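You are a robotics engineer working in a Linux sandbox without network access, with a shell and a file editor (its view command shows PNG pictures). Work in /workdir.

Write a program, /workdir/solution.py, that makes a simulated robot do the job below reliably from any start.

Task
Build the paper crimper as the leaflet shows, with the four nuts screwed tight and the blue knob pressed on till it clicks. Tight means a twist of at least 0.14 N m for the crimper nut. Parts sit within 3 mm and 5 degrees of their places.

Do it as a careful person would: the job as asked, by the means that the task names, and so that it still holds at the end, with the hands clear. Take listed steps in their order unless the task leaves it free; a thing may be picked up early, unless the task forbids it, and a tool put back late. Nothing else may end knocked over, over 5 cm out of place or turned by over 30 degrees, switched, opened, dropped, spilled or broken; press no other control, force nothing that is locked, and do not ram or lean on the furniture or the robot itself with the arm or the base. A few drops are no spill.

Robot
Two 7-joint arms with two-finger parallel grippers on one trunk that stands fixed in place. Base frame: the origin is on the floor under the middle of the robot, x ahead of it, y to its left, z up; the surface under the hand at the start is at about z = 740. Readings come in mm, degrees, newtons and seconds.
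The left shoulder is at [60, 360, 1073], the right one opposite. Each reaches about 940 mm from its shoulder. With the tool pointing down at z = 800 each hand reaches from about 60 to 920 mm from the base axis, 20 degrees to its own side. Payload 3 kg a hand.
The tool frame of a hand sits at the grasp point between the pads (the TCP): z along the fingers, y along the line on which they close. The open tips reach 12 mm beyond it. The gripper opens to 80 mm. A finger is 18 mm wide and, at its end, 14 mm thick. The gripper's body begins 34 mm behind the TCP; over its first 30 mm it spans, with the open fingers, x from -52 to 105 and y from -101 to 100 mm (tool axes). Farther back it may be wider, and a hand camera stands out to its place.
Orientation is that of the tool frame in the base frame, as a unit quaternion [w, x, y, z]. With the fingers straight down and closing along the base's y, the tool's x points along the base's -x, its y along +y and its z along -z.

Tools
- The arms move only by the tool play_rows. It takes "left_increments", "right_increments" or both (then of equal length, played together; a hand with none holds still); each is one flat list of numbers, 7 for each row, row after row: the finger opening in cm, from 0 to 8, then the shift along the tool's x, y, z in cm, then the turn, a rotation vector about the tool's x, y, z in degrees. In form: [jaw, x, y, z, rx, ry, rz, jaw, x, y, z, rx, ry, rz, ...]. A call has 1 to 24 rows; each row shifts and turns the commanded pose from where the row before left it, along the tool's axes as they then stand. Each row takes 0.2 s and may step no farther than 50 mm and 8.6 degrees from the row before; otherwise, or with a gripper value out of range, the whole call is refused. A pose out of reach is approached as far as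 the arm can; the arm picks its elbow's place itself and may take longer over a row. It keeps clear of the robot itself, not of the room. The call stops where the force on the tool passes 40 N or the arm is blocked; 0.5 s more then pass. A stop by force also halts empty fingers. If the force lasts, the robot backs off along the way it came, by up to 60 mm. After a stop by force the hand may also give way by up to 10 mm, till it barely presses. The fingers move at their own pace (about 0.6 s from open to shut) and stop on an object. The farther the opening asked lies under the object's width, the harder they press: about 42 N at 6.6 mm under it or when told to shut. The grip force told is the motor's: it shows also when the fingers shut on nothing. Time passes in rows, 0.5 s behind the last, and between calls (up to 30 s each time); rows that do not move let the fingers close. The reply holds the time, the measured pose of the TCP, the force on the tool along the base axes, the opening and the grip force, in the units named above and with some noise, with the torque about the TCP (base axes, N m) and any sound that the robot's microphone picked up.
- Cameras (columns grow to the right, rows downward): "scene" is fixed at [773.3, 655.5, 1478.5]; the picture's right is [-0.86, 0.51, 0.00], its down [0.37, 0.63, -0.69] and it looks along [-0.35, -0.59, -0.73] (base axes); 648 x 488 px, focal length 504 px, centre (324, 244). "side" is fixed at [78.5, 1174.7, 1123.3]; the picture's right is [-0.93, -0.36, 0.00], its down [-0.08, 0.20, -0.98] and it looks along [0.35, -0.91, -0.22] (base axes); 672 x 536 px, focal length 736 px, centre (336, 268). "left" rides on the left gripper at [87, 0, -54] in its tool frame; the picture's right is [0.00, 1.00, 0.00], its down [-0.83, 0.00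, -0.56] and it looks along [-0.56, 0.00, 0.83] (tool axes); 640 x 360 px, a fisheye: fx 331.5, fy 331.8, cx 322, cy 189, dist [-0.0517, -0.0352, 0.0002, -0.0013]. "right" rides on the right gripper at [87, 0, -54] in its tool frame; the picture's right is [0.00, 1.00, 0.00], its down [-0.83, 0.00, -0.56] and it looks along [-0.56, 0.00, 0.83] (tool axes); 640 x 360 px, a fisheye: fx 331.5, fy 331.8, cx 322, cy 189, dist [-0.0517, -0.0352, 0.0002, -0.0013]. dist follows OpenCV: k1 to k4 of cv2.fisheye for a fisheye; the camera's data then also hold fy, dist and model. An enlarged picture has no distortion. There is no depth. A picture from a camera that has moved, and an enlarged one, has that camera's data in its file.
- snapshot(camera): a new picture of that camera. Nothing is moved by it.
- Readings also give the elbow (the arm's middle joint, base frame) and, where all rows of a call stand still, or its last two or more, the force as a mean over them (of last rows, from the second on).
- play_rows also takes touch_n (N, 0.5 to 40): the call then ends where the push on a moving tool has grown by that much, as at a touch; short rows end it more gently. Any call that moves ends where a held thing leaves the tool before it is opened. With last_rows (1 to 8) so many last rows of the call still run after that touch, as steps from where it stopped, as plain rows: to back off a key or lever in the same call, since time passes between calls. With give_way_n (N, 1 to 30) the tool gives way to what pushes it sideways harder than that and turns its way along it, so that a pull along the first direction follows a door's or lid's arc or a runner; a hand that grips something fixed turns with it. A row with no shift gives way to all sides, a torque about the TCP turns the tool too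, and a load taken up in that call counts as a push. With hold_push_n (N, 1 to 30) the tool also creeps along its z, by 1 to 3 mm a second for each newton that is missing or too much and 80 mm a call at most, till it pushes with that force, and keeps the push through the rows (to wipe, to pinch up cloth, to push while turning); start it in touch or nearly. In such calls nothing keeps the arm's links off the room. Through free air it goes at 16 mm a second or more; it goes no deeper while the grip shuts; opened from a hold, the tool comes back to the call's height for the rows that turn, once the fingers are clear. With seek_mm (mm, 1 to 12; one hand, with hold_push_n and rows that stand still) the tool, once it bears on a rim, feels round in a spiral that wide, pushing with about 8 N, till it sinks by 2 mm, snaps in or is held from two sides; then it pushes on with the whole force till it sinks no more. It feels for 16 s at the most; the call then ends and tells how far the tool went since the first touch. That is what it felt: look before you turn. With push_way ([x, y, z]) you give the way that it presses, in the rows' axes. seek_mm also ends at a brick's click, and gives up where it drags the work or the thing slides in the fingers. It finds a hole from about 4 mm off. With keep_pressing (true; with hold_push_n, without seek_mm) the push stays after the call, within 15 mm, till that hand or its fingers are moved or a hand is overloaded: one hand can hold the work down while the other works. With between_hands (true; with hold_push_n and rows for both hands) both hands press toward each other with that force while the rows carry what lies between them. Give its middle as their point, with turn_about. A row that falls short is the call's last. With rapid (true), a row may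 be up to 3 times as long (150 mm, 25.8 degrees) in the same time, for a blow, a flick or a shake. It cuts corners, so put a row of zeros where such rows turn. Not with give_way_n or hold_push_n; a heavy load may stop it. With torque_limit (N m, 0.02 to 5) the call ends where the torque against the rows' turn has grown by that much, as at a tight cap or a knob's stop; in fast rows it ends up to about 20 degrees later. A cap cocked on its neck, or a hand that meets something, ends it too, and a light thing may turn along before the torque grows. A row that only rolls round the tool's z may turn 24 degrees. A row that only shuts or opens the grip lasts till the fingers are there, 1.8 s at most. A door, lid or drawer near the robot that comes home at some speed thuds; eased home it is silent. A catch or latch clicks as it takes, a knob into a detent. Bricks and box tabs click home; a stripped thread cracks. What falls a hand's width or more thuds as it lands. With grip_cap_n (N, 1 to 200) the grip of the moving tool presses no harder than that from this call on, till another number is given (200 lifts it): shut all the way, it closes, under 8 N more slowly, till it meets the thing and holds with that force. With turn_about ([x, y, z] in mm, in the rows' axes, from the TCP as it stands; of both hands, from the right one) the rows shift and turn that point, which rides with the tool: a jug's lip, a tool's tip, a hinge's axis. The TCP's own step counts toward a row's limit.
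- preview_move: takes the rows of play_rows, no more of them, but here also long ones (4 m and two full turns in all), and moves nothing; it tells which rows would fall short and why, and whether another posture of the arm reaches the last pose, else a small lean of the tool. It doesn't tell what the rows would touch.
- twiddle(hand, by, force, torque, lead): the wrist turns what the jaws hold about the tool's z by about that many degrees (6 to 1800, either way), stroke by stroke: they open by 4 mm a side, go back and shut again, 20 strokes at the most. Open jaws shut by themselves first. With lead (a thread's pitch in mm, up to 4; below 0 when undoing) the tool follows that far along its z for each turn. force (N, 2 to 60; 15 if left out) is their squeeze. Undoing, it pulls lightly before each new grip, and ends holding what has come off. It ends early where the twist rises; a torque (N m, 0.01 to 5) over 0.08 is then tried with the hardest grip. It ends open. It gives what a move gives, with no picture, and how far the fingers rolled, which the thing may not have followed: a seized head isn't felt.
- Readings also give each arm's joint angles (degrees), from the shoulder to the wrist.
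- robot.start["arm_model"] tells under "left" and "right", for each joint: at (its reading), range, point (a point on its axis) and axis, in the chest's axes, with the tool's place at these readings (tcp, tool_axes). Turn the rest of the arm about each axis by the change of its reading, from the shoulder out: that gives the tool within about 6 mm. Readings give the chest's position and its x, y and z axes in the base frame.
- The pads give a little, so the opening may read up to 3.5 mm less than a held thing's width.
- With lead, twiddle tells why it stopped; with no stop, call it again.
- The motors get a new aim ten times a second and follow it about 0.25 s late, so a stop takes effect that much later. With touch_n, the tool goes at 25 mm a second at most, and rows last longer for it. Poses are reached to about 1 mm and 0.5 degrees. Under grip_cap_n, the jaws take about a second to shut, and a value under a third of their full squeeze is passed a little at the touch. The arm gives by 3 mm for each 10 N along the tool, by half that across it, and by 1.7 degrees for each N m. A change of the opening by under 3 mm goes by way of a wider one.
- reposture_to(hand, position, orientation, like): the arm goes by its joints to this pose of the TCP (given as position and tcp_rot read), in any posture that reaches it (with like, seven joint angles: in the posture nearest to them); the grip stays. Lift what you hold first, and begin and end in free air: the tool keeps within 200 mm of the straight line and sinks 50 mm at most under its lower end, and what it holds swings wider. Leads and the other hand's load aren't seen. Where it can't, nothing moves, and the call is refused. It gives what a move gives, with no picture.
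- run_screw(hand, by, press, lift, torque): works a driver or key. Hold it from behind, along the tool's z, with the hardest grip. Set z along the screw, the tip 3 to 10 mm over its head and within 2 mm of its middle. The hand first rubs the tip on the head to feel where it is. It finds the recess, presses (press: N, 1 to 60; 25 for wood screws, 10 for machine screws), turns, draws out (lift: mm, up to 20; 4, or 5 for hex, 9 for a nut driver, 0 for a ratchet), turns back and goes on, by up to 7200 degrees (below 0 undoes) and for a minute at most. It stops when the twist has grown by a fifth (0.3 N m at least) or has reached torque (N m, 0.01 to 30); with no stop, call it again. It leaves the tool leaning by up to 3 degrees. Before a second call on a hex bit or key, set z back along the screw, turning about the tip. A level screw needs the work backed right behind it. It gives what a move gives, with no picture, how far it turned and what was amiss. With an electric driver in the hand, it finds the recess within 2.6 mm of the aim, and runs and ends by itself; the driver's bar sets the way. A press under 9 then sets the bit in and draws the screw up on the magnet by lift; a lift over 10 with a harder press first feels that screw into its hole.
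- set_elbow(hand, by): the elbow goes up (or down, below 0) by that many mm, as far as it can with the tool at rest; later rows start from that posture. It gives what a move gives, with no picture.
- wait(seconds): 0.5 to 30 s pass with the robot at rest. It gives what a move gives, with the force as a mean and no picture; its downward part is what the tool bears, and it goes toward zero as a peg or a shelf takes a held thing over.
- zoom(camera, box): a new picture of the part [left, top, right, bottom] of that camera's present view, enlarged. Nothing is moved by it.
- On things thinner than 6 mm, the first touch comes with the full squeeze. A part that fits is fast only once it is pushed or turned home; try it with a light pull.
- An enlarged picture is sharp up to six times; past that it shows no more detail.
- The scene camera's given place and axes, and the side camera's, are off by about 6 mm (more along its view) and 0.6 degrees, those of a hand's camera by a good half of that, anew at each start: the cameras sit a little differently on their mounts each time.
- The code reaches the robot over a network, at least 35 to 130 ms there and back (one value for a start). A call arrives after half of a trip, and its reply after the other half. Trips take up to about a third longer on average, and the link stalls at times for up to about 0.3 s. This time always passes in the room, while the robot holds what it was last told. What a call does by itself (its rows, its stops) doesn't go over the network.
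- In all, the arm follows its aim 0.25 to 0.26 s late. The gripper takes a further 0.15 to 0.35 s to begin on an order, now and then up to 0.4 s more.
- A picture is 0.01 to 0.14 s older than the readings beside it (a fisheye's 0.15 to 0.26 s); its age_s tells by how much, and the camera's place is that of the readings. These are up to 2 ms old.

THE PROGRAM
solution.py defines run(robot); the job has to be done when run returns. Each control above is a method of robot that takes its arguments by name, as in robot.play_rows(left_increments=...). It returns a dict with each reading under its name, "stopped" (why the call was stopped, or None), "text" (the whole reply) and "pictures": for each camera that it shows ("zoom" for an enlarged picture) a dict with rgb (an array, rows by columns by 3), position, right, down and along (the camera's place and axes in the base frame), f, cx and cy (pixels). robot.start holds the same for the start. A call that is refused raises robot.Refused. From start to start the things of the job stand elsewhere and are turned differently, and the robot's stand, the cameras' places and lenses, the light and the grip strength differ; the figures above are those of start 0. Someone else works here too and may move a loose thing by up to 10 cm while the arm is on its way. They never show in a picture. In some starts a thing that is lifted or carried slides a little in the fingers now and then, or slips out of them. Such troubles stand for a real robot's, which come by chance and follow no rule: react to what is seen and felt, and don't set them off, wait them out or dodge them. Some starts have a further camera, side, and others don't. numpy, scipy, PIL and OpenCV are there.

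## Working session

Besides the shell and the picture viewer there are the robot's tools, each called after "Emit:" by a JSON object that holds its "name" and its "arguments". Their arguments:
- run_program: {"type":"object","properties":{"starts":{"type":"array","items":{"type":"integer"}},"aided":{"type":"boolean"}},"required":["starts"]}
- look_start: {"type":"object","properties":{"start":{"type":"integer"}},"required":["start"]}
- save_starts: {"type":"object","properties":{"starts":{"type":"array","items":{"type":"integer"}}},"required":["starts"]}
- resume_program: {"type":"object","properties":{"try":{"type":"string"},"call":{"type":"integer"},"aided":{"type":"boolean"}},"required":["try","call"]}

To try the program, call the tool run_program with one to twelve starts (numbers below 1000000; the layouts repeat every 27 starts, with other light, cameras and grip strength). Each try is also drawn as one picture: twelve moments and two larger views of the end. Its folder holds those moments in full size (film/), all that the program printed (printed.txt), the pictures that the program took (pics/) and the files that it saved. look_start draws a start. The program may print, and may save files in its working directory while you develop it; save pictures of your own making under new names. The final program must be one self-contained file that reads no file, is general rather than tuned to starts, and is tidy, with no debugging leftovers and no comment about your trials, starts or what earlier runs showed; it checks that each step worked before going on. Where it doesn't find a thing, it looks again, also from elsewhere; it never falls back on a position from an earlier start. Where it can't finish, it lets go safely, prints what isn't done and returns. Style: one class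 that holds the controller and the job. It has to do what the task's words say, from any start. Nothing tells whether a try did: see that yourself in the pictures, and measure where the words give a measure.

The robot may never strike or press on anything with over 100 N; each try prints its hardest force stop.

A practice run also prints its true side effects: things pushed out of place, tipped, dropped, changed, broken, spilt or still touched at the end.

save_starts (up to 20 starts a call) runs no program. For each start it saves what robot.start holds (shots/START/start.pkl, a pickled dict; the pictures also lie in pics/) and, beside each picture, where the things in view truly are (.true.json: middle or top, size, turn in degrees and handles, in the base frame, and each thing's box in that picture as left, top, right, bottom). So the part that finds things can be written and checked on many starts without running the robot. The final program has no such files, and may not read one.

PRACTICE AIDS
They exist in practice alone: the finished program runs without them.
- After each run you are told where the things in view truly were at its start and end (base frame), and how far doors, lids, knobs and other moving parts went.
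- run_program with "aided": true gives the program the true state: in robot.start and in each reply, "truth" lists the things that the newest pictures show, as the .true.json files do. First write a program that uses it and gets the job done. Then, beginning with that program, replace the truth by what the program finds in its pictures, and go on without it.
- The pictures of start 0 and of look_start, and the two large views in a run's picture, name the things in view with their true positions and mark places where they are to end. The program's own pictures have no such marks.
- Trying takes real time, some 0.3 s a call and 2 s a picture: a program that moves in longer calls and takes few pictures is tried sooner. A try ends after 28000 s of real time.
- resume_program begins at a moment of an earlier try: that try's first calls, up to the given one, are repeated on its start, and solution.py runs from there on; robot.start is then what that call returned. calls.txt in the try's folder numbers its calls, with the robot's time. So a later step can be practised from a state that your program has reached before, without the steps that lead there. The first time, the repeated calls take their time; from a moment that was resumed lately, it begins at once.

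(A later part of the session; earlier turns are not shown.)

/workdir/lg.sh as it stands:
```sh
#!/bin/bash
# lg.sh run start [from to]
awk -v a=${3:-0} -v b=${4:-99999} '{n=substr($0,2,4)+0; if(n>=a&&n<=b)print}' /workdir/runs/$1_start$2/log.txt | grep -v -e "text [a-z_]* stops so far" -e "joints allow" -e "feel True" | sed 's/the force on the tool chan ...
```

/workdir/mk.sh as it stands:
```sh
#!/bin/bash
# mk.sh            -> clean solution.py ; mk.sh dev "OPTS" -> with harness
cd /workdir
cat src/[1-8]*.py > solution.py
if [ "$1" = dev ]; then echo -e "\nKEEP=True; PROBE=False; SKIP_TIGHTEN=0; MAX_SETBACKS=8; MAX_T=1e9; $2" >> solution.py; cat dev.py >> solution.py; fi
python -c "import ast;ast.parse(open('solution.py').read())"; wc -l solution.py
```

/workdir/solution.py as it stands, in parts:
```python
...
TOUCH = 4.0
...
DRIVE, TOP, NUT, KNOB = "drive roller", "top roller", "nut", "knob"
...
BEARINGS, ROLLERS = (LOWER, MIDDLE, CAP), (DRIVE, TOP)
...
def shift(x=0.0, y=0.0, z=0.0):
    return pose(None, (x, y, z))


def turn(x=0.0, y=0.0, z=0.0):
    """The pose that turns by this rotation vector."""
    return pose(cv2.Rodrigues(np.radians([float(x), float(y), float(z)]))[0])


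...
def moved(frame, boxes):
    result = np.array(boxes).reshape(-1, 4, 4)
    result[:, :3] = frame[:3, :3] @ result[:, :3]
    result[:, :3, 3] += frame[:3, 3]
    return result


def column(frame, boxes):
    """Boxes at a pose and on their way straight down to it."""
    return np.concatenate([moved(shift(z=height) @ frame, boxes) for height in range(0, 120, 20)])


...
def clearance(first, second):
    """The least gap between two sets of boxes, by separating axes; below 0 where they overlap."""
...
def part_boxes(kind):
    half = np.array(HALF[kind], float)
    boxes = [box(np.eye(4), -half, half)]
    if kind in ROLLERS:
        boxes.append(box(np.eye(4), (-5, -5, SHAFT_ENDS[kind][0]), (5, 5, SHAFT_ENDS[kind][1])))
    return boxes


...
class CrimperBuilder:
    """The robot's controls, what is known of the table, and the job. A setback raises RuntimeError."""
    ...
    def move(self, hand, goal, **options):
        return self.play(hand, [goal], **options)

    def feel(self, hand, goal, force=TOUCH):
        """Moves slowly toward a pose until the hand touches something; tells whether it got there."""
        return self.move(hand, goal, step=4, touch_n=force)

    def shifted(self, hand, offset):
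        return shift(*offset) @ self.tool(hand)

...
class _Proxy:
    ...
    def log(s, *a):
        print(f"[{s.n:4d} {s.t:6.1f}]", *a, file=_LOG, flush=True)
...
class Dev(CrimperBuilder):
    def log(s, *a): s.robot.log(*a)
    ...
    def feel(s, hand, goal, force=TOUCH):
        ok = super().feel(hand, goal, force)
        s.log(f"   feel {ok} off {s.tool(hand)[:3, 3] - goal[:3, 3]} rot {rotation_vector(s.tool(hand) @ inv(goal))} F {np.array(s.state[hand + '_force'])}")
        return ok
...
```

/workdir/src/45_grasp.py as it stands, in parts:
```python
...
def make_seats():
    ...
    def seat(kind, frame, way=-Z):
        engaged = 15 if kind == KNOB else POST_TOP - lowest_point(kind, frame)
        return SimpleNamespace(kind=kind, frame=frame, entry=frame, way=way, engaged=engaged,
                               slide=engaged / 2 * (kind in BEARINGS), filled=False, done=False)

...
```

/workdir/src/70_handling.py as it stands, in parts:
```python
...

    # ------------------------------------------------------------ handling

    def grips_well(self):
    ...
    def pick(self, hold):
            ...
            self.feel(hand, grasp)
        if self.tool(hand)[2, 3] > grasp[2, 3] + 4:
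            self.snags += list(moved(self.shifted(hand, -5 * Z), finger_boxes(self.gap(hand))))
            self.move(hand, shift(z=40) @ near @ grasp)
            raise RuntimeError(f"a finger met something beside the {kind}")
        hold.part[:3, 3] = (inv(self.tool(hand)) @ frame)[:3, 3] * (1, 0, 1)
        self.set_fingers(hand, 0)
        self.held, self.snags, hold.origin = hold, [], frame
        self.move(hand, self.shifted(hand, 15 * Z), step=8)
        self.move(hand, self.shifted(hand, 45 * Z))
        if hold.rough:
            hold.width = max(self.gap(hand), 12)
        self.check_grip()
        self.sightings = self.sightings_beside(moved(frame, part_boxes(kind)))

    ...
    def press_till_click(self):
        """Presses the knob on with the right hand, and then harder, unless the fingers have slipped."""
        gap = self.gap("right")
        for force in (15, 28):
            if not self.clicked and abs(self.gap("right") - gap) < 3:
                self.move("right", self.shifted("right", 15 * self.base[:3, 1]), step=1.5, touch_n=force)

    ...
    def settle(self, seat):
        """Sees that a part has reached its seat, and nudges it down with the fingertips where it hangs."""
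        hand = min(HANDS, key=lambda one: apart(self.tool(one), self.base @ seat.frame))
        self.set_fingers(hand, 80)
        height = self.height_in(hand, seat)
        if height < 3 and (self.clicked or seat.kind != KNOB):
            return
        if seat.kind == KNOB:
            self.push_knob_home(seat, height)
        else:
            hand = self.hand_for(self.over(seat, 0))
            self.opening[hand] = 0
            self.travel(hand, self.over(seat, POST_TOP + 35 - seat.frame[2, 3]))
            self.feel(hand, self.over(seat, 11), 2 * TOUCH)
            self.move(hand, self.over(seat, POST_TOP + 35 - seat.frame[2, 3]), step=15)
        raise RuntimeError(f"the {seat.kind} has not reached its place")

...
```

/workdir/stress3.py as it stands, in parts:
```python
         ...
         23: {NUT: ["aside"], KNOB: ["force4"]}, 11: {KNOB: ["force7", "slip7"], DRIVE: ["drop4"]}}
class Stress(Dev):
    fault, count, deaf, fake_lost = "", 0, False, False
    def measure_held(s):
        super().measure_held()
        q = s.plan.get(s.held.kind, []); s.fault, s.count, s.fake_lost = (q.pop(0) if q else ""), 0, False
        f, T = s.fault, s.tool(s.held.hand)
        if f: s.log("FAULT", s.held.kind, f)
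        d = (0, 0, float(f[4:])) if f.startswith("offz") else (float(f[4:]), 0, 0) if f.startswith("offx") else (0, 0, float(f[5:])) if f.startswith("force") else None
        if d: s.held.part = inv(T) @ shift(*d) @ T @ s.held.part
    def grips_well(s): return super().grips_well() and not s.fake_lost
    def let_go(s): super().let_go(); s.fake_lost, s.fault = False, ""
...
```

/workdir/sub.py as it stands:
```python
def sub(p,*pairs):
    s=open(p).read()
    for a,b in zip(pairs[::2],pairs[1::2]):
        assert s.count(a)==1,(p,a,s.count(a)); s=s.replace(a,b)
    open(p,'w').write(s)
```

```bash
cd /workdir; cat src/20_geom.py | sed -n 1,150p; bash lg.sh 027 6 | grep -E "height_in|pressed|DEAF|SETBACK" | tail -22 | cut -c1-150
```

```text
# ---------------------------------------------------------------- poses and boxes

def pose(rotation=None, position=(0, 0, 0)):
    matrix = np.eye(4)
    if rotation is not None:
        matrix[:3, :3] = rotation
    matrix[:3, 3] = position
    return matrix


def shift(x=0.0, y=0.0, z=0.0):
    return pose(None, (x, y, z))


def turn(x=0.0, y=0.0, z=0.0):
    """The pose that turns by this rotation vector."""
    return pose(cv2.Rodrigues(np.radians([float(x), float(y), float(z)]))[0])


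def rotation_vector(matrix):
    return Rotation.from_matrix(matrix[..., :3, :3]).as_rotvec(degrees=True)


def apply(matrix, points):
    return np.asarray(points, float) @ matrix[:3, :3].T + matrix[:3, 3]


def unit(vector):
    return vector / np.maximum(norm(vector, axis=-1, keepdims=True), 1e-9)


def lean_of(axes):
    """The angle between directions and straight up."""
    return np.degrees(np.arccos(np.clip(axes[..., 2], -1, 1)))


def apart(first, second):
    """The level distance between two poses."""
    return norm(first[:2, 3] - second[:2, 3])


def raised(matrix, height):
    return shift(z=max(0, height - matrix[2, 3])) @ matrix


def heading(matrix):
    return np.degrees(np.arctan2(matrix[1, 0], matrix[0, 0]))


def level_pose(matrix, height):
    return shift(*matrix[:2, 3], height) @ turn(z=heading(matrix))


X, Y, Z = np.eye(3)
SHOULDER = np.array([60.0, 360.0, 1073.0])
BENDING = [0, 1, 3, 4, 5, 6]
DOWN = pose(np.diag([-1.0, 1.0, -1.0]))
MOUNT = pose(np.array([[0, -0.8270, -0.5622], [1, 0, 0], [0, -0.5622, 0.8270]]), (87, 0, -54.3))


def tool_pose(position, twist=0.0, swing=(0, 0, 0)):
    """A tool that points down, is twisted about the vertical and then swung aside."""
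    return shift(*position) @ turn(*swing) @ turn(z=twist) @ DOWN


def upward(tool):
    """The steepest way up along the pads of a tool."""
    return unit(Z - tool[:3, 1] * tool[2, 1])


def azimuth(hand, position):
    """The direction in which a place lies from a shoulder."""
    away = position - SHOULDER * (1, SIDE[hand], 1)
    return np.degrees(np.arctan2(away[..., 1], away[..., 0]))


def wrist_of(hand, tools):
    """Roughly where the wrist is at tool poses, counted from the shoulder, and how far it is bent and wound."""
    along = tools[..., :3, 2]
    flange = tools[..., :3, 3] - 207 * along - SHOULDER * (1, SIDE[hand], 1)
    forearm = unit(unit(flange) - 0.8 * Z)
    hinge = np.cross(forearm, along) + 0.3 * unit(np.cross(Z, flange))
    roll = np.degrees(np.arctan2((hinge * tools[..., :3, 0]).sum(-1), (hinge * tools[..., :3, 1]).sum(-1)))
    bend = np.degrees(np.arccos(np.clip((forearm * along).sum(-1), -1, 1)))
    return flange - 88 * unit(np.cross(along, hinge)), bend, (45 * SIDE[hand] - roll + 180) % 360 - 180


def strain(hand, tools):
    """A quick guess of how awkward tool poses are for an arm: about 0 where they are easy, over 1 where too hard."""
    wrist, bend, winding = wrist_of(hand, tools)
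    stretch, cramp = (norm(wrist, axis=-1) - 420) / 300, (420 - norm(wrist[..., :2], axis=-1)) / 220
    return np.max([stretch, cramp, (58 - bend) / 45, abs(winding) / 155], axis=0) ** 4


def arm_poses(arm, postures):
    """The tool poses of an arm at some postures, with a point on each joint's axis and that axis."""
    frames, lines = shift(z=SHOULDER[2]), []
    for point, axis, angles in zip(arm["point"], arm["axis"], np.subtract(postures, arm["at"]).T):
        link = np.tile(np.eye(4), (len(angles), 1, 1))
        link[:, :3, :3] = Rotation.from_rotvec(np.outer(angles, axis), degrees=True).as_matrix()
        link[:, :3, 3] = point - link[:, :3, :3] @ point
        frames = frames @ link
        lines.append((frames @ np.r_[point, 1], frames @ np.r_[axis, 0]))
    points, axes = np.transpose(lines, (1, 2, 0, 3))[..., :3]
    return frames @ pose(np.transpose(arm["tool_axes"]), arm["tcp"]), points, axes


def solve_arm(arm, tool, postures):
    """Bends postures till they give a tool pose, each with its own swivel of the elbow; tells how awkward they are."""
    postures, (low, high) = np.array(postures, float), np.transpose(arm["range"])
    for _ in range(25):
        tools, points, axes = arm_poses(arm, postures)
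        miss = np.c_[(tool[:3, 3] - tools[:, :3, 3]) / 300, np.radians(rotation_vector(tool @ inv(tools)))]
        rates = np.dstack([np.cross(axes, tools[:, None, :3, 3] - points) / 300, axes])[:, BENDING].transpose(0, 2, 1)
        change = np.degrees(np.linalg.pinv(rates, 0.01) @ miss[..., None])[..., 0]
        postures[:, BENDING] += change / np.maximum(1, abs(change).max(1, keepdims=True) / 20)
        if abs(change).max() < 0.01:
            break
    room = np.minimum(postures - low, high - postures).min(1)
    agility = np.linalg.svd(rates, compute_uv=False)[:, -1]
    awkwardness = (0.12 / agility) ** 2 + 5 / np.maximum(room, 1e-3) + abs(postures[:, 2]) / 150
    return postures, np.where((norm(miss, axis=1) < 0.002) & (postures[:, 5] > 0), awkwardness, np.inf)


def line(start, end, step, step_angle=8.4):
    """Poses in even steps along a straight line."""
    way, rotation = (end - start)[:3, 3], rotation_vector(inv(start) @ end)
    count = int(np.ceil(max(norm(way) / step, norm(rotation) / step_angle) - 1e-6))
    return [shift(*way * part) @ start @ turn(*rotation * part) for part in np.linspace(0, 1, count + 1)[1:]]


def sweep(arm, first, last, bow):
    """Postures a row apart from one to another; on the way the upper arm leans back by so many degrees."""
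    parts = np.linspace(0, 1, 300)
    postures = first + np.outer(parts, last - first)
    postures[:, 1] -= bow * np.sin(np.pi * parts)
    tools = arm_poses(arm, postures)[0]
    steps = inv(tools[:-1]) @ tools[1:]
    lengths = np.maximum(norm(steps[:, :3, 3], axis=1) / 42, norm(rotation_vector(steps), axis=1) / 7.5)
    rows = np.r_[0, np.cumsum(lengths)]
    return postures[np.searchsorted(rows, np.linspace(0, rows[-1], int(rows[-1]) + 2))]


def facing(point, distance, twist=0.0, swing=(0, 0, 0), ahead=34.0):
    """The tool pose whose camera sees a point from that far, so many degrees ahead of the tool's axis."""
    sight = MOUNT[:3, 3] + distance * np.array([-np.sin(np.radians(ahead)), 0, np.cos(np.radians(ahead))])
    return tool_pose(point, twist, swing) @ shift(*-sight)


def box(frame, low, high):
[ 499 500.3] pressed False [ 0.1 -104. 40.3] gap 40.2 left [ 1.6 92. 45.1]
[ 506 506.4] height_in 1.6
[ 521 533.8] pressed False [ 1.2 -124.2 38.6] gap 0.0 left [ 1. 91.2 45.7]
[ 524 536.8] SETBACK the knob has not reached its place 
[ 527 538.7] height_in 1.0
[ 542 566.1] pressed False [ 2.6 -124.9 39.1] gap 0.3 left [ 1.4 90.4 45.9]
[ 545 568.9] SETBACK the knob has not reached its place 
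[ 548 570.9] height_in 1.1
[ 564 599.3] pressed False [ 1.7 -124.8 38.6] gap 0.1 left [ 0.3 90.8 44.6]
[ 567 602.1] SETBACK the knob has not reached its place 
[ 597 634.7] height_in 0.8
[ 614 665.8] pressed False [ 2.5 -124.3 38.3] gap 0.0 left [ 2.6 90.9 45.9]
[ 617 668.6] SETBACK the knob has not reached its place 
[ 620 670.5] height_in 1.0
[ 636 698.5] pressed False [ 2.3 -125.1 38.4] gap 0.0 left [-0.1 90.5 47.1]
[ 639 701.3] SETBACK the knob has not reached its place 
[ 669 734.7] height_in 1.7
[ 686 767.3] pressed False [ 1.7 -123.9 38.4] gap 0.0 left [-0.2 91.7 43.8]
[ 689 770.7] SETBACK the knob has not reached its place 
[ 692 772.7] height_in 1.3
[ 707 800.8] pressed False [ 2.1 -125. 38.3] gap 0.0 left [-1. 90.4 47.1]
[ 710 803.5] SETBACK the knob has not reached its place 
```

```bash
cd /workdir; cat dev.py | head -120; head -c 600 solution.py >/dev/null; grep -n "^KEYS" solution.py | cut -c1-200
```

```text
# ================================================================ development harness
import time as _time, traceback as _tb, pickle as _pk
np.set_printoptions(precision=1, suppress=True, linewidth=200)
_LOG = open("log.txt", "w"); _CALLS = open("calls.pkl", "wb")
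_NAMES = {NUT: "crimper nut", KNOB: "winding knob", BASE: "crimper base"}
class _Proxy:
    def __init__(s, r):
        s.r, s.start, s.Refused, s.t, s.n, s.truth = r, r.start, r.Refused, 0, 0, r.start.get("truth", [])
    def log(s, *a):
        print(f"[{s.n:4d} {s.t:6.1f}]", *a, file=_LOG, flush=True)
    def __getattr__(s, name):
        f = getattr(s.r, name)
        def call(**k):
            s.n += 1
            try: r = f(**k)
            except s.Refused as e:
                s.log("   REFUSED", name, str(e)[:300]); raise
            s.t = r.get("t", s.t)
            if name not in ("preview_move", "zoom", "snapshot"):
                _pk.dump((s.n, name, k, {x: v for x, v in r.items() if x not in ("pictures", "truth")}), _CALLS); _CALLS.flush()
            if r.get("truth"): s.truth = r["truth"]
            tx = r["text"]
            if name == "preview_move" and "fall short" in tx: s.log("   preview", list(k)[0][:5], tx[:260].replace("\n", " | "))
            if r.get("stopped"):
                h = [x for x in HANDS if x + "_increments" in k or k.get("hand") == x][0]
                s.log("   stopped:", str(r["stopped"])[:70], "at", np.array(r[h + "_position"]), "F", np.array(r[h + "_force"]))
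            extra = [l for l in tx.split("\n") if l and not l.startswith(("t:", "left_", "right_", "chest", "truth", "left joints", "right joints", "stopped in row"))]
            if name not in ("preview_move", "zoom", "snapshot") and extra and not (r.get("stopped") and len(extra) == 1): s.log("   text", name, " | ".join(extra)[:400])
            return r
        return call

def _draw(v, kind, frame, name):
    im = np.exp(v.features @ inv(FEATURE_MIX * np.float32([SHADING.get(kind, 1), 1, 1]))) - 15
    im = cv2.resize(np.uint8(np.clip(im, 0, 255))[:, :, ::-1], None, fx=2, fy=2).copy()
    px, ac, sh = outline(MODELS[kind], v, frame[None])
    for p, a in zip(px[0][sh[0]], ac[0][sh[0]]):
        t = a[::-1] * (1, -1) * 1.2
        cv2.line(im, tuple(map(int, (p + .5 - t) * 32 - 8)), tuple(map(int, (p + .5 + t) * 32 - 8)), (0, 255, 0), 1, cv2.LINE_AA, 4)
    cv2.imwrite(name, im, [cv2.IMWRITE_JPEG_QUALITY, 85])

def tool_coordinates(hand, tool):
    return np.r_[tool[:3, 3], np.degrees(np.arctan2(-tool[1, 0] - tool[0, 1], tool[1, 1] - tool[0, 0])), unit(np.cross(-Z, tool[:3, 2])) * lean_of(-tool[:3, 2])]
_lying_pose = lying_pose
class Dev(CrimperBuilder):
    def log(s, *a): s.robot.log(*a)
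    def true(s, kind, p):
        c = [t for t in s.robot.truth if t["name"] == _NAMES.get(kind, kind)]
        if not c: return ""
        t = min(c, key=lambda t: norm(np.array(t["centre"]) - p))
        return f"| err {p - t['centre']} tyaw {t['yaw']} ttilt {t.get('tilt')}"
    def show(s, kind, f):
        p = apply(f, (0, 0, 49 if kind == BASE else -13 if kind == DRIVE else 0))
        return f"{f[:3, 3]} head {heading(f):.1f} lean {lean_of(f[:3, 2]):.1f} {s.true(kind, p)}"
    def picture(s, hand, points=None):
        p = super().picture(hand, points); s.last_pic = p
        s.shots = getattr(s, "shots", [])[-3:] + [dict(pic={k: v for k, v in p.items() if k != "rgb"}, png=cv2.imencode(".png", p["rgb"])[1], tool=s.tool(hand), hand=hand, mount=s.mount[hand], gap=s.gap(hand))]
        return p
    def measure(s, hand, kind, guess, spread, axes=np.eye(4), hidden=()):
        f = super().measure(hand, kind, guess, spread, axes, hidden)
        s.log(f"  measure {hand} {kind} sc {f.score:.2f} d {f.frame[:3, 3] - guess[:3, 3]} r {rotation_vector(f.frame @ inv(guess))} ->", s.show(kind, f.frame))
        _draw(f.view, kind, f.frame, f"m{s.robot.n:04d}.jpg")
        _pk.dump(dict(n=s.robot.n, pic={k: v for k, v in s.last_pic.items() if k != "rgb"}, png=cv2.imencode(".png", s.last_pic["rgb"])[1], hand=hand, kind=kind, guess=guess, spread=spread, axes=axes, hidden=hidden,
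                      tool=f.view.tool, mount=s.mount[hand], gap=s.gap(hand), frame=f.frame, truth=s.robot.truth), open(f"m{s.robot.n:04d}.pkl", "wb")) if KEEP else None
        return f
    def calibrate(s, hand):
        super().calibrate(hand)
        d = inv(MOUNT) @ s.mount[hand]
        s.log("calibrated", hand, d[:3, 3], np.round(rotation_vector(d) * 10), "base", s.show(BASE, s.base))
    def survey(s):
        s.log("survey"); super().survey()
        s.log("surveyed base", s.show(BASE, s.base), "board", s.board[:3, 3], "leaflet", s.leaflet[:3, 3])
        for k in s.missing_kinds(): s.log("  sightings", k, "; ".join(f"{x.frame[0, 3]:.0f},{x.frame[1, 3]:.0f} {s.promise(x):.2f}" for x in sorted(s.sightings, key=lambda x: -s.promise(x)) if x.kind == k and s.promise(x) > .45))
    def inspect(s, x):
        global lying_pose
        def spy(kind, views, patch, sight, ground):
            if KEEP: _pk.dump(dict(kind=kind, shots=s.shots, patch=patch, sight=sight, ground=ground, truth=s.robot.truth, board=s.board), open(f"i{s.robot.n:04d}.pkl", "wb"))
            f = _lying_pose(kind, views, patch, sight, ground)
            if f is not None: s.log(f"   lying score {fit(kind, views, f, (1, 1, 1, 1, 1, 1), search=False).score:.2f} off {norm(np.cross(f[:3, 3] - patch[:3, 3], sight)):.1f}")
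            return f
        lying_pose = spy
        f = super().inspect(x)
        s.log(f" inspect {x.kind} {x.frame[:2, 3]} sc {x.score:.2f} ->", None if f is None else s.show(x.kind, f))
        return f
    def choose(s, options):
        t0 = _time.process_time(); p = super().choose(options)
        if p is None: s.log(f" choose none {_time.process_time() - t0:.1f}s")
        else:
            h, g, f = p; tool = f @ inv(h.part)
            s.log(f" choose {h.hand} w {h.width:.0f} cost {h.cost:.2f} pick {tool_coordinates(h.hand, h.tool)} place {tool_coordinates(h.hand, tool)} {'seat' if g.seat else 'SPOT'} {_time.process_time() - t0:.1f}s")
        return p
    def feel(s, hand, goal, force=TOUCH):
        ok = super().feel(hand, goal, force)
        s.log(f"   feel {ok} off {s.tool(hand)[:3, 3] - goal[:3, 3]} rot {rotation_vector(s.tool(hand) @ inv(goal))} F {np.array(s.state[hand + '_force'])}")
        return ok
    def height_in(s, hand, seat):
        h = super().height_in(hand, seat); s.log(f"  height_in {h:.1f}"); return h
    def pick(s, hold):
        super().pick(hold); s.log(f" picked gap {s.gap(hold.hand)}")
    def let_go(s):
        s.log(f" let_go gap {s.gap(s.held.hand)} part", s.show(s.held.kind, s.tool(s.held.hand) @ s.held.part)); super().let_go()
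    def tighten(s, seat):
        if SKIP_TIGHTEN and sum(x.done for x in s.seats if x.kind == NUT) >= SKIP_TIGHTEN - 1: return
        super().tighten(seat)
    def probe(s):
        for seat in [x for x in s.seats if x.kind == NUT and x.done]:
            hand = s.hand_for(s.over(seat, 0)); s.opening[hand] = 31
            s.travel(hand, s.over(seat, 40)); s.measure_base(hand); s.go(hand, s.over(seat, 40))
            for gap in (16, 8, 0): s.feel(hand, s.over(seat, gap + 0.5))
            def tq():
                v = []
                for _ in range(5): s.play(hand, [], rest=1); v.append(s.state[hand + "_wrist_torque"][2])
                return np.mean(v)
            out = [tq()]
            s.state = s.robot.play_rows(**{hand + "_increments": [0] * 21}, grip_cap_n=200); s.opening[hand] = 0
            out.append(tq()); g = s.state[hand + "_grasp_force"]
            for a in (-1, -1, -2, -4, -8, -8, -8, -8, 8, 8, 8, 8, 4, 4, 4, 4):
                s.state = s.robot.play_rows(**{hand + "_increments": [0, 0, 0, 0, 0, 0, a / 2] * 2}); out.append(tq())
            s.log("PROBE", hand, "grip", g, " ".join(f"{v:.3f}" for v in out))
1736:KEYS = {0: [[427.0, 81.0], [727.0, 335.0], [637.0, -202.0]], 1: [[416.0, 211.0], [644.0, 467.0], [638.0, -61.0]], 2: [[370.0, 218.0], [450.0, 177.0], [415.0, -72.0]], 3: [[444.0, 413.0], [456.0, 
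```

```bash
cd /workdir; sed -n 150,232p src/20_geom.py; grep "^KEYS" solution.py > keys.txt; cat sub.py
```

```text
def box(frame, low, high):
    """A box as a 4 x 4 array: its pose, with the half sizes in the last row."""
    low, high = np.array(low, float), np.array(high, float)
    result = frame @ shift(*(low + high) / 2)
    result[3, :3] = np.abs(high - low) / 2
    return result


def moved(frame, boxes):
    result = np.array(boxes).reshape(-1, 4, 4)
    result[:, :3] = frame[:3, :3] @ result[:, :3]
    result[:, :3, 3] += frame[:3, 3]
    return result


def column(frame, boxes):
    """Boxes at a pose and on their way straight down to it."""
    return np.concatenate([moved(shift(z=height) @ frame, boxes) for height in range(0, 120, 20)])


def corners(boxes):
    signs = np.array(list(product((-1, 1), repeat=3)))
    return np.array([(signs * b[3, :3]) @ b[:3, :3].T + b[:3, 3] for b in boxes])


def clearance(first, second):
    """The least gap between two sets of boxes, by separating axes; below 0 where they overlap."""
    first, second = np.asarray(first), np.asarray(second)
    if not len(first) or not len(second):
        return np.inf
    spans = [np.einsum("nij,nj->ni", np.abs(b[:, :3, :3]), b[:, 3, :3]) for b in (first, second)]
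    offsets = first[:, None, :3, 3] - second[None, :, :3, 3]
    rough = (np.abs(offsets) - spans[0][:, None] - spans[1][None]).max(2)
    i, j = np.nonzero(rough < 25)
    if not len(i):
        return rough.min()
    a, b = first[i, :3, :3].transpose(0, 2, 1), second[j, :3, :3].transpose(0, 2, 1)
    axes = unit(np.concatenate([a, b, np.cross(a[:, :, None], b[:, None]).reshape(-1, 9, 3)], 1))
    gaps = np.abs(axes @ offsets[i, j, :, None])[..., 0]
    for frames, halves in ((a, first[i, 3, :3]), (b, second[j, 3, :3])):
        gaps -= (np.abs(axes @ frames.transpose(0, 2, 1)) * halves[:, None]).sum(2)
    gaps[norm(axes, axis=2) < 0.5] = -np.inf
    return min(gaps.max(1).min(), 25)


HAND_BODY = [box(np.eye(4), (-21, -102, -60), (21, 102, -34)),
             box(np.eye(4), (-31, -104, -125), (31, 102, -60)),
             box(np.eye(4), (-53, -17, -85), (-28, 17, -44)),
             box(MOUNT, (-13, -14, -28), (13, 14, 0)),
             box(np.eye(4), (30, -6, -100), (80, 6, -68)),
             box(np.eye(4), (-44, -92, -150), (44, 92, -108)),
             box(np.eye(4), (-46, -46, -270), (46, 46, -108))]

# The leaflet's frame lies on the table under the middle of its lower edge. Parts may lie before its face's foot.
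LEAFLET_SLOPE = turn(y=-65)
LEAFLET_FACE = [box(LEAFLET_SLOPE, (65, -220, -2), (300, 220, 0))]
LEAFLET_BODY = [box(LEAFLET_SLOPE, (0, -214, -20), (296, 214, 4)), box(np.eye(4), (80, -214, 0), (196, 214, 170))]


def finger_boxes(gap):
    return [box(np.eye(4), (-width, side * gap / 2, back), (width, side * (gap / 2 + thickness), front))
            for side in (1, -1) for width, thickness, back, front in
            ((9, 15, -9, 12), (10, 20, -14, -5), (10.5, 25, -34, -14))]


def hand_boxes(gap):
    return HAND_BODY + finger_boxes(gap)


def part_boxes(kind):
    half = np.array(HALF[kind], float)
    boxes = [box(np.eye(4), -half, half)]
    if kind in ROLLERS:
        boxes.append(box(np.eye(4), (-5, -5, SHAFT_ENDS[kind][0]), (5, 5, SHAFT_ENDS[kind][1])))
    return boxes


def lowest_point(kind, frame):
    """The height of the lowest point of a part in this pose."""
    up, half = frame[2, :3], HALF[kind]
    if kind in BEARINGS:
        return frame[2, 3] - np.abs(up) @ half
    return frame[2, 3] + min(z * up[2] - radius * norm(up[:2]) for radius, z in ROUND_OUTLINE[kind])
def sub(p,*pairs):
    s=open(p).read()
    for a,b in zip(pairs[::2],pairs[1::2]):
        assert s.count(a)==1,(p,a,s.count(a)); s=s.replace(a,b)
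    open(p,'w').write(s)
```

```bash
cd /workdir; cat > /tmp/e.py <<'E'
from sub import sub
sub('src/70_handling.py',
'''    # ------------------------------------------------------------ handling
''',
'''    def way_out(self, kind, frame):
        """The least shift that takes a part out from under the shafts, which it would lift on its way up."""
        shafts = [moved(self.base @ seat.frame, part_boxes(seat.kind))[1] for seat in self.seats
                  if seat.filled and seat.kind in ROLLERS]
        outward = self.base[:3, 1] * np.sign((inv(self.base) @ frame)[1, 3]) + Z / 10
        return next((outward * distance for distance in range(0, 50, 4)
                     if clearance(column(shift(*outward * distance) @ frame, part_boxes(kind)), shafts) > 4), 0 * Z)

    # ------------------------------------------------------------ handling
''',
'''        self.move(hand, self.shifted(hand, 15 * Z), step=8)
''',
'''        self.feel(hand, self.shifted(hand, self.way_out(kind, frame)), 2 * TOUCH)
        self.move(hand, self.shifted(hand, 15 * Z), step=8)
''',
'''        for force in (15, 28):
''','''        for force, reach in ((15, 15), (28, 8)):
''',
'''self.shifted("right", 15 * self.base[:3, 1]), step=1.5''','''self.shifted("right", reach * self.base[:3, 1]), step=1.5''',
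'''        if height < 3 and (self.clicked or seat.kind != KNOB):
            return
''','''        if height < 3 and (seat.kind != KNOB or self.clicked or seat.nudged):
            return
        seat.nudged = True
''')
sub('src/45_grasp.py','filled=False, done=False)','filled=False, nudged=False, done=False)')
E
python /tmp/e.py; ./mk.sh; awk 'length>120' solution.py
cat > /tmp/t.py <<'E'
import solution as S, numpy as np
from solution import *
class R: start={"arm_model":None}
b=CrimperBuilder(R); b.base=shift(550,-70,749)@turn(z=1)
print(b.way_out(KNOB,b.base@shift(0,-101,20)@turn(x=90)))
for s in b.seats[:-1]: s.filled=True
for y in (-98,-101,-111,-118,-125,-200):
    print(y,b.way_out(KNOB,b.base@shift(0,y,20)@turn(x=90)@turn(z=20)), b.way_out(KNOB,b.base@shift(0,y,15.5)@turn(z=20)), b.way_out(NUT,b.base@shift(0,y,7.5)))
print(b.way_out(NUT,b.base@shift(0,77,21)),b.way_out(NUT,b.base@shift(0,95,7)),b.way_out(NUT,b.base@shift(35,0,21)),b.way_out(NUT,b.base@shift(0,0,21)))
E
PYTHONPATH=. python /tmp/t.py; time bash fk.sh | tail -30 | cut -c1-150
```

```text
1600 solution.py
0 setbacks 0 done 13 spots 0 t 696 calls 608 cpu 6 wall (167, 213) left 395 short 0 rep 38 dev 10
1 setbacks 0 done 13 spots 0 t 656 calls 586 cpu 6 wall (88, 61) left 413 short 0 rep 27 dev 9
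2 setbacks 0 done 13 spots 1 t 732 calls 641 cpu 8 wall (110, 336) left 423 short 0 rep 38 dev 7
3 setbacks 0 done 13 spots 1 t 757 calls 649 cpu 7 wall (104, 294) left 432 short 0 rep 48 dev 35
4 setbacks 0 done 13 spots 0 t 695 calls 606 cpu 6 wall (163, 639) left 407 short 0 rep 37 dev 9
5 setbacks 0 done 13 spots 0 t 690 calls 603 cpu 6 wall (168, 239) left 406 short 0 rep 40 dev 9
6 setbacks 0 done 13 spots 0 t 662 calls 591 cpu 6 wall (262, 412) left 406 short 0 rep 31 dev 9
7 setbacks 0 done 13 spots 1 t 772 calls 663 cpu 8 wall (104, 110) left 436 short 0 rep 42 dev 8
8 setbacks 0 done 13 spots 0 t 612 calls 563 cpu 6 wall (120, 560) left 420 short 0 rep 20 dev 7
9 setbacks 0 done 13 spots 0 t 673 calls 598 cpu 6 wall (242, 626) left 409 short 0 rep 38 dev 6
10 setbacks 0 done 13 spots 0 t 684 calls 603 cpu 7 wall (102, 105) left 450 short 0 rep 31 dev 13
11 setbacks 0 done 13 spots 0 t 751 calls 631 cpu 6 wall (167, 282) left 415 short 0 rep 50 dev 6
12 setbacks 0 done 13 spots 1 t 787 calls 661 cpu 7 wall (108, 58) left 432 short 0 rep 47 dev 11
13 setbacks 0 done 13 spots 0 t 684 calls 603 cpu 7 wall (120, 0) left 437 short 0 rep 37 dev 7
14 setbacks 0 done 13 spots 0 t 708 calls 616 cpu 6 wall (108, 61) left 435 short 0 rep 41 dev 10
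15 setbacks 0 done 13 spots 2 t 775 calls 667 cpu 7 wall (86, 280) left 456 short 0 rep 41 dev 9
16 setbacks 0 done 13 spots 0 t 701 calls 604 cpu 6 wall (119, 269) left 415 short 0 rep 38 dev 8
17 setbacks 0 done 13 spots 1 t 722 calls 633 cpu 8 wall (126, 0) left 408 short 0 rep 37 dev 10
18 setbacks 0 done 13 spots 2 t 784 calls 672 cpu 8 wall (123, 159) left 430 short 0 rep 34 dev 7
19 setbacks 0 done 13 spots 0 t 649 calls 583 cpu 6 wall (177, 594) left 418 short 0 rep 31 dev 13
20 setbacks 0 done 13 spots 0 t 702 calls 610 cpu 6 wall (171, 86) left 412 short 0 rep 39 dev 7
21 setbacks 0 done 13 spots 0 t 684 calls 604 cpu 7 wall (160, 365) left 419 short 0 rep 41 dev 7
22 setbacks 0 done 13 spots 0 t 677 calls 597 cpu 6 wall (201, 57) left 415 short 0 rep 36 dev 6
23 setbacks 0 done 13 spots 0 t 650 calls 583 cpu 6 wall (203, 598) left 422 short 0 rep 28 dev 14
24 setbacks 0 done 13 spots 1 t 795 calls 668 cpu 8 wall (201, 57) left 411 short 0 rep 56 dev 11
25 setbacks 0 done 13 spots 0 t 715 calls 619 cpu 7 wall (142, 661) left 405 short 0 rep 42 dev 25
26 setbacks 0 done 13 spots 0 t 674 calls 595 cpu 6 wall (211, 57) left 413 short 0 rep 38 dev 8Traceback (most recent call last):
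  File "/tmp/t.py", line 1, in <module>
    import solution as S, numpy as np
  File "/workdir/solution.py", line 12, in <module>
    import cv2
ModuleNotFoundError: No module named 'cv2'

real	1m32.987s
user	2m57.333s
sys	0m0.380s
```

```bash
cd /workdir; cp /tmp/t.py t_out.py; python t_out.py
```

```text
[ 0. -0.  0.]
-98 [  0.41885775 -23.99634468   2.4       ] [  0.55847701 -31.99512625   3.2       ] [  0.34904813 -19.9969539    2.        ]
-101 [  0.34904813 -19.9969539    2.        ] [  0.48866738 -27.99573546   2.8       ] [  0.2792385  -15.99756312   1.6       ]
-111 [  0.20942888 -11.99817234   1.2       ] [  0.34904813 -19.9969539    2.        ] [ 0.13961925 -7.99878156  0.8       ]
-118 [ 0.06980963 -3.99939078  0.4       ] [  0.20942888 -11.99817234   1.2       ] [ 0. -0.  0.]
-125 [ 0. -0.  0.] [ 0.06980963 -3.99939078  0.4       ] [ 0. -0.  0.]
-200 [ 0. -0.  0.] [ 0. -0.  0.] [ 0. -0.  0.]
[-0.2792385  15.99756312  1.6       ] [-0.  0.  0.] [0. 0. 0.] [0. 0. 0.]
```

```bash
cd /workdir; python - <<'E'
import re
s=open('stress3.py').read()
a=s.index('PLANS'); b=s.index('class Stress')
s=s[:a]+'''PLANS = {0: {KNOB: ["drop3", "part6.5"]}, 1: {KNOB: ["drop4", "offz5"]}, 22: {KNOB: ["shut"]}, 11: {KNOB: ["drop2", "drop4"]},
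         6: {KNOB: ["deaf"]}, 19: {KNOB: ["force5", "force8"]}, 3: {KNOB: ["slip13", "drop3"]}, 9: {KNOB: ["drop4", "shut"]}}
'''+s[b:]
s=s.replace('''    def grips_well(s)''','''    def way_out(s, kind, frame):
        w = super().way_out(kind, frame)
        if norm(w): s.log("  WAY OUT", w)
        return w
    def grips_well(s)''')
open('stress4.py','w').write(s)
E
./mk.sh dev "MAX_SETBACKS=12"; cat keys.txt >> solution.py; cat stress4.py >> solution.py; python -c "import solution"
```

```text
1745 solution.py
```

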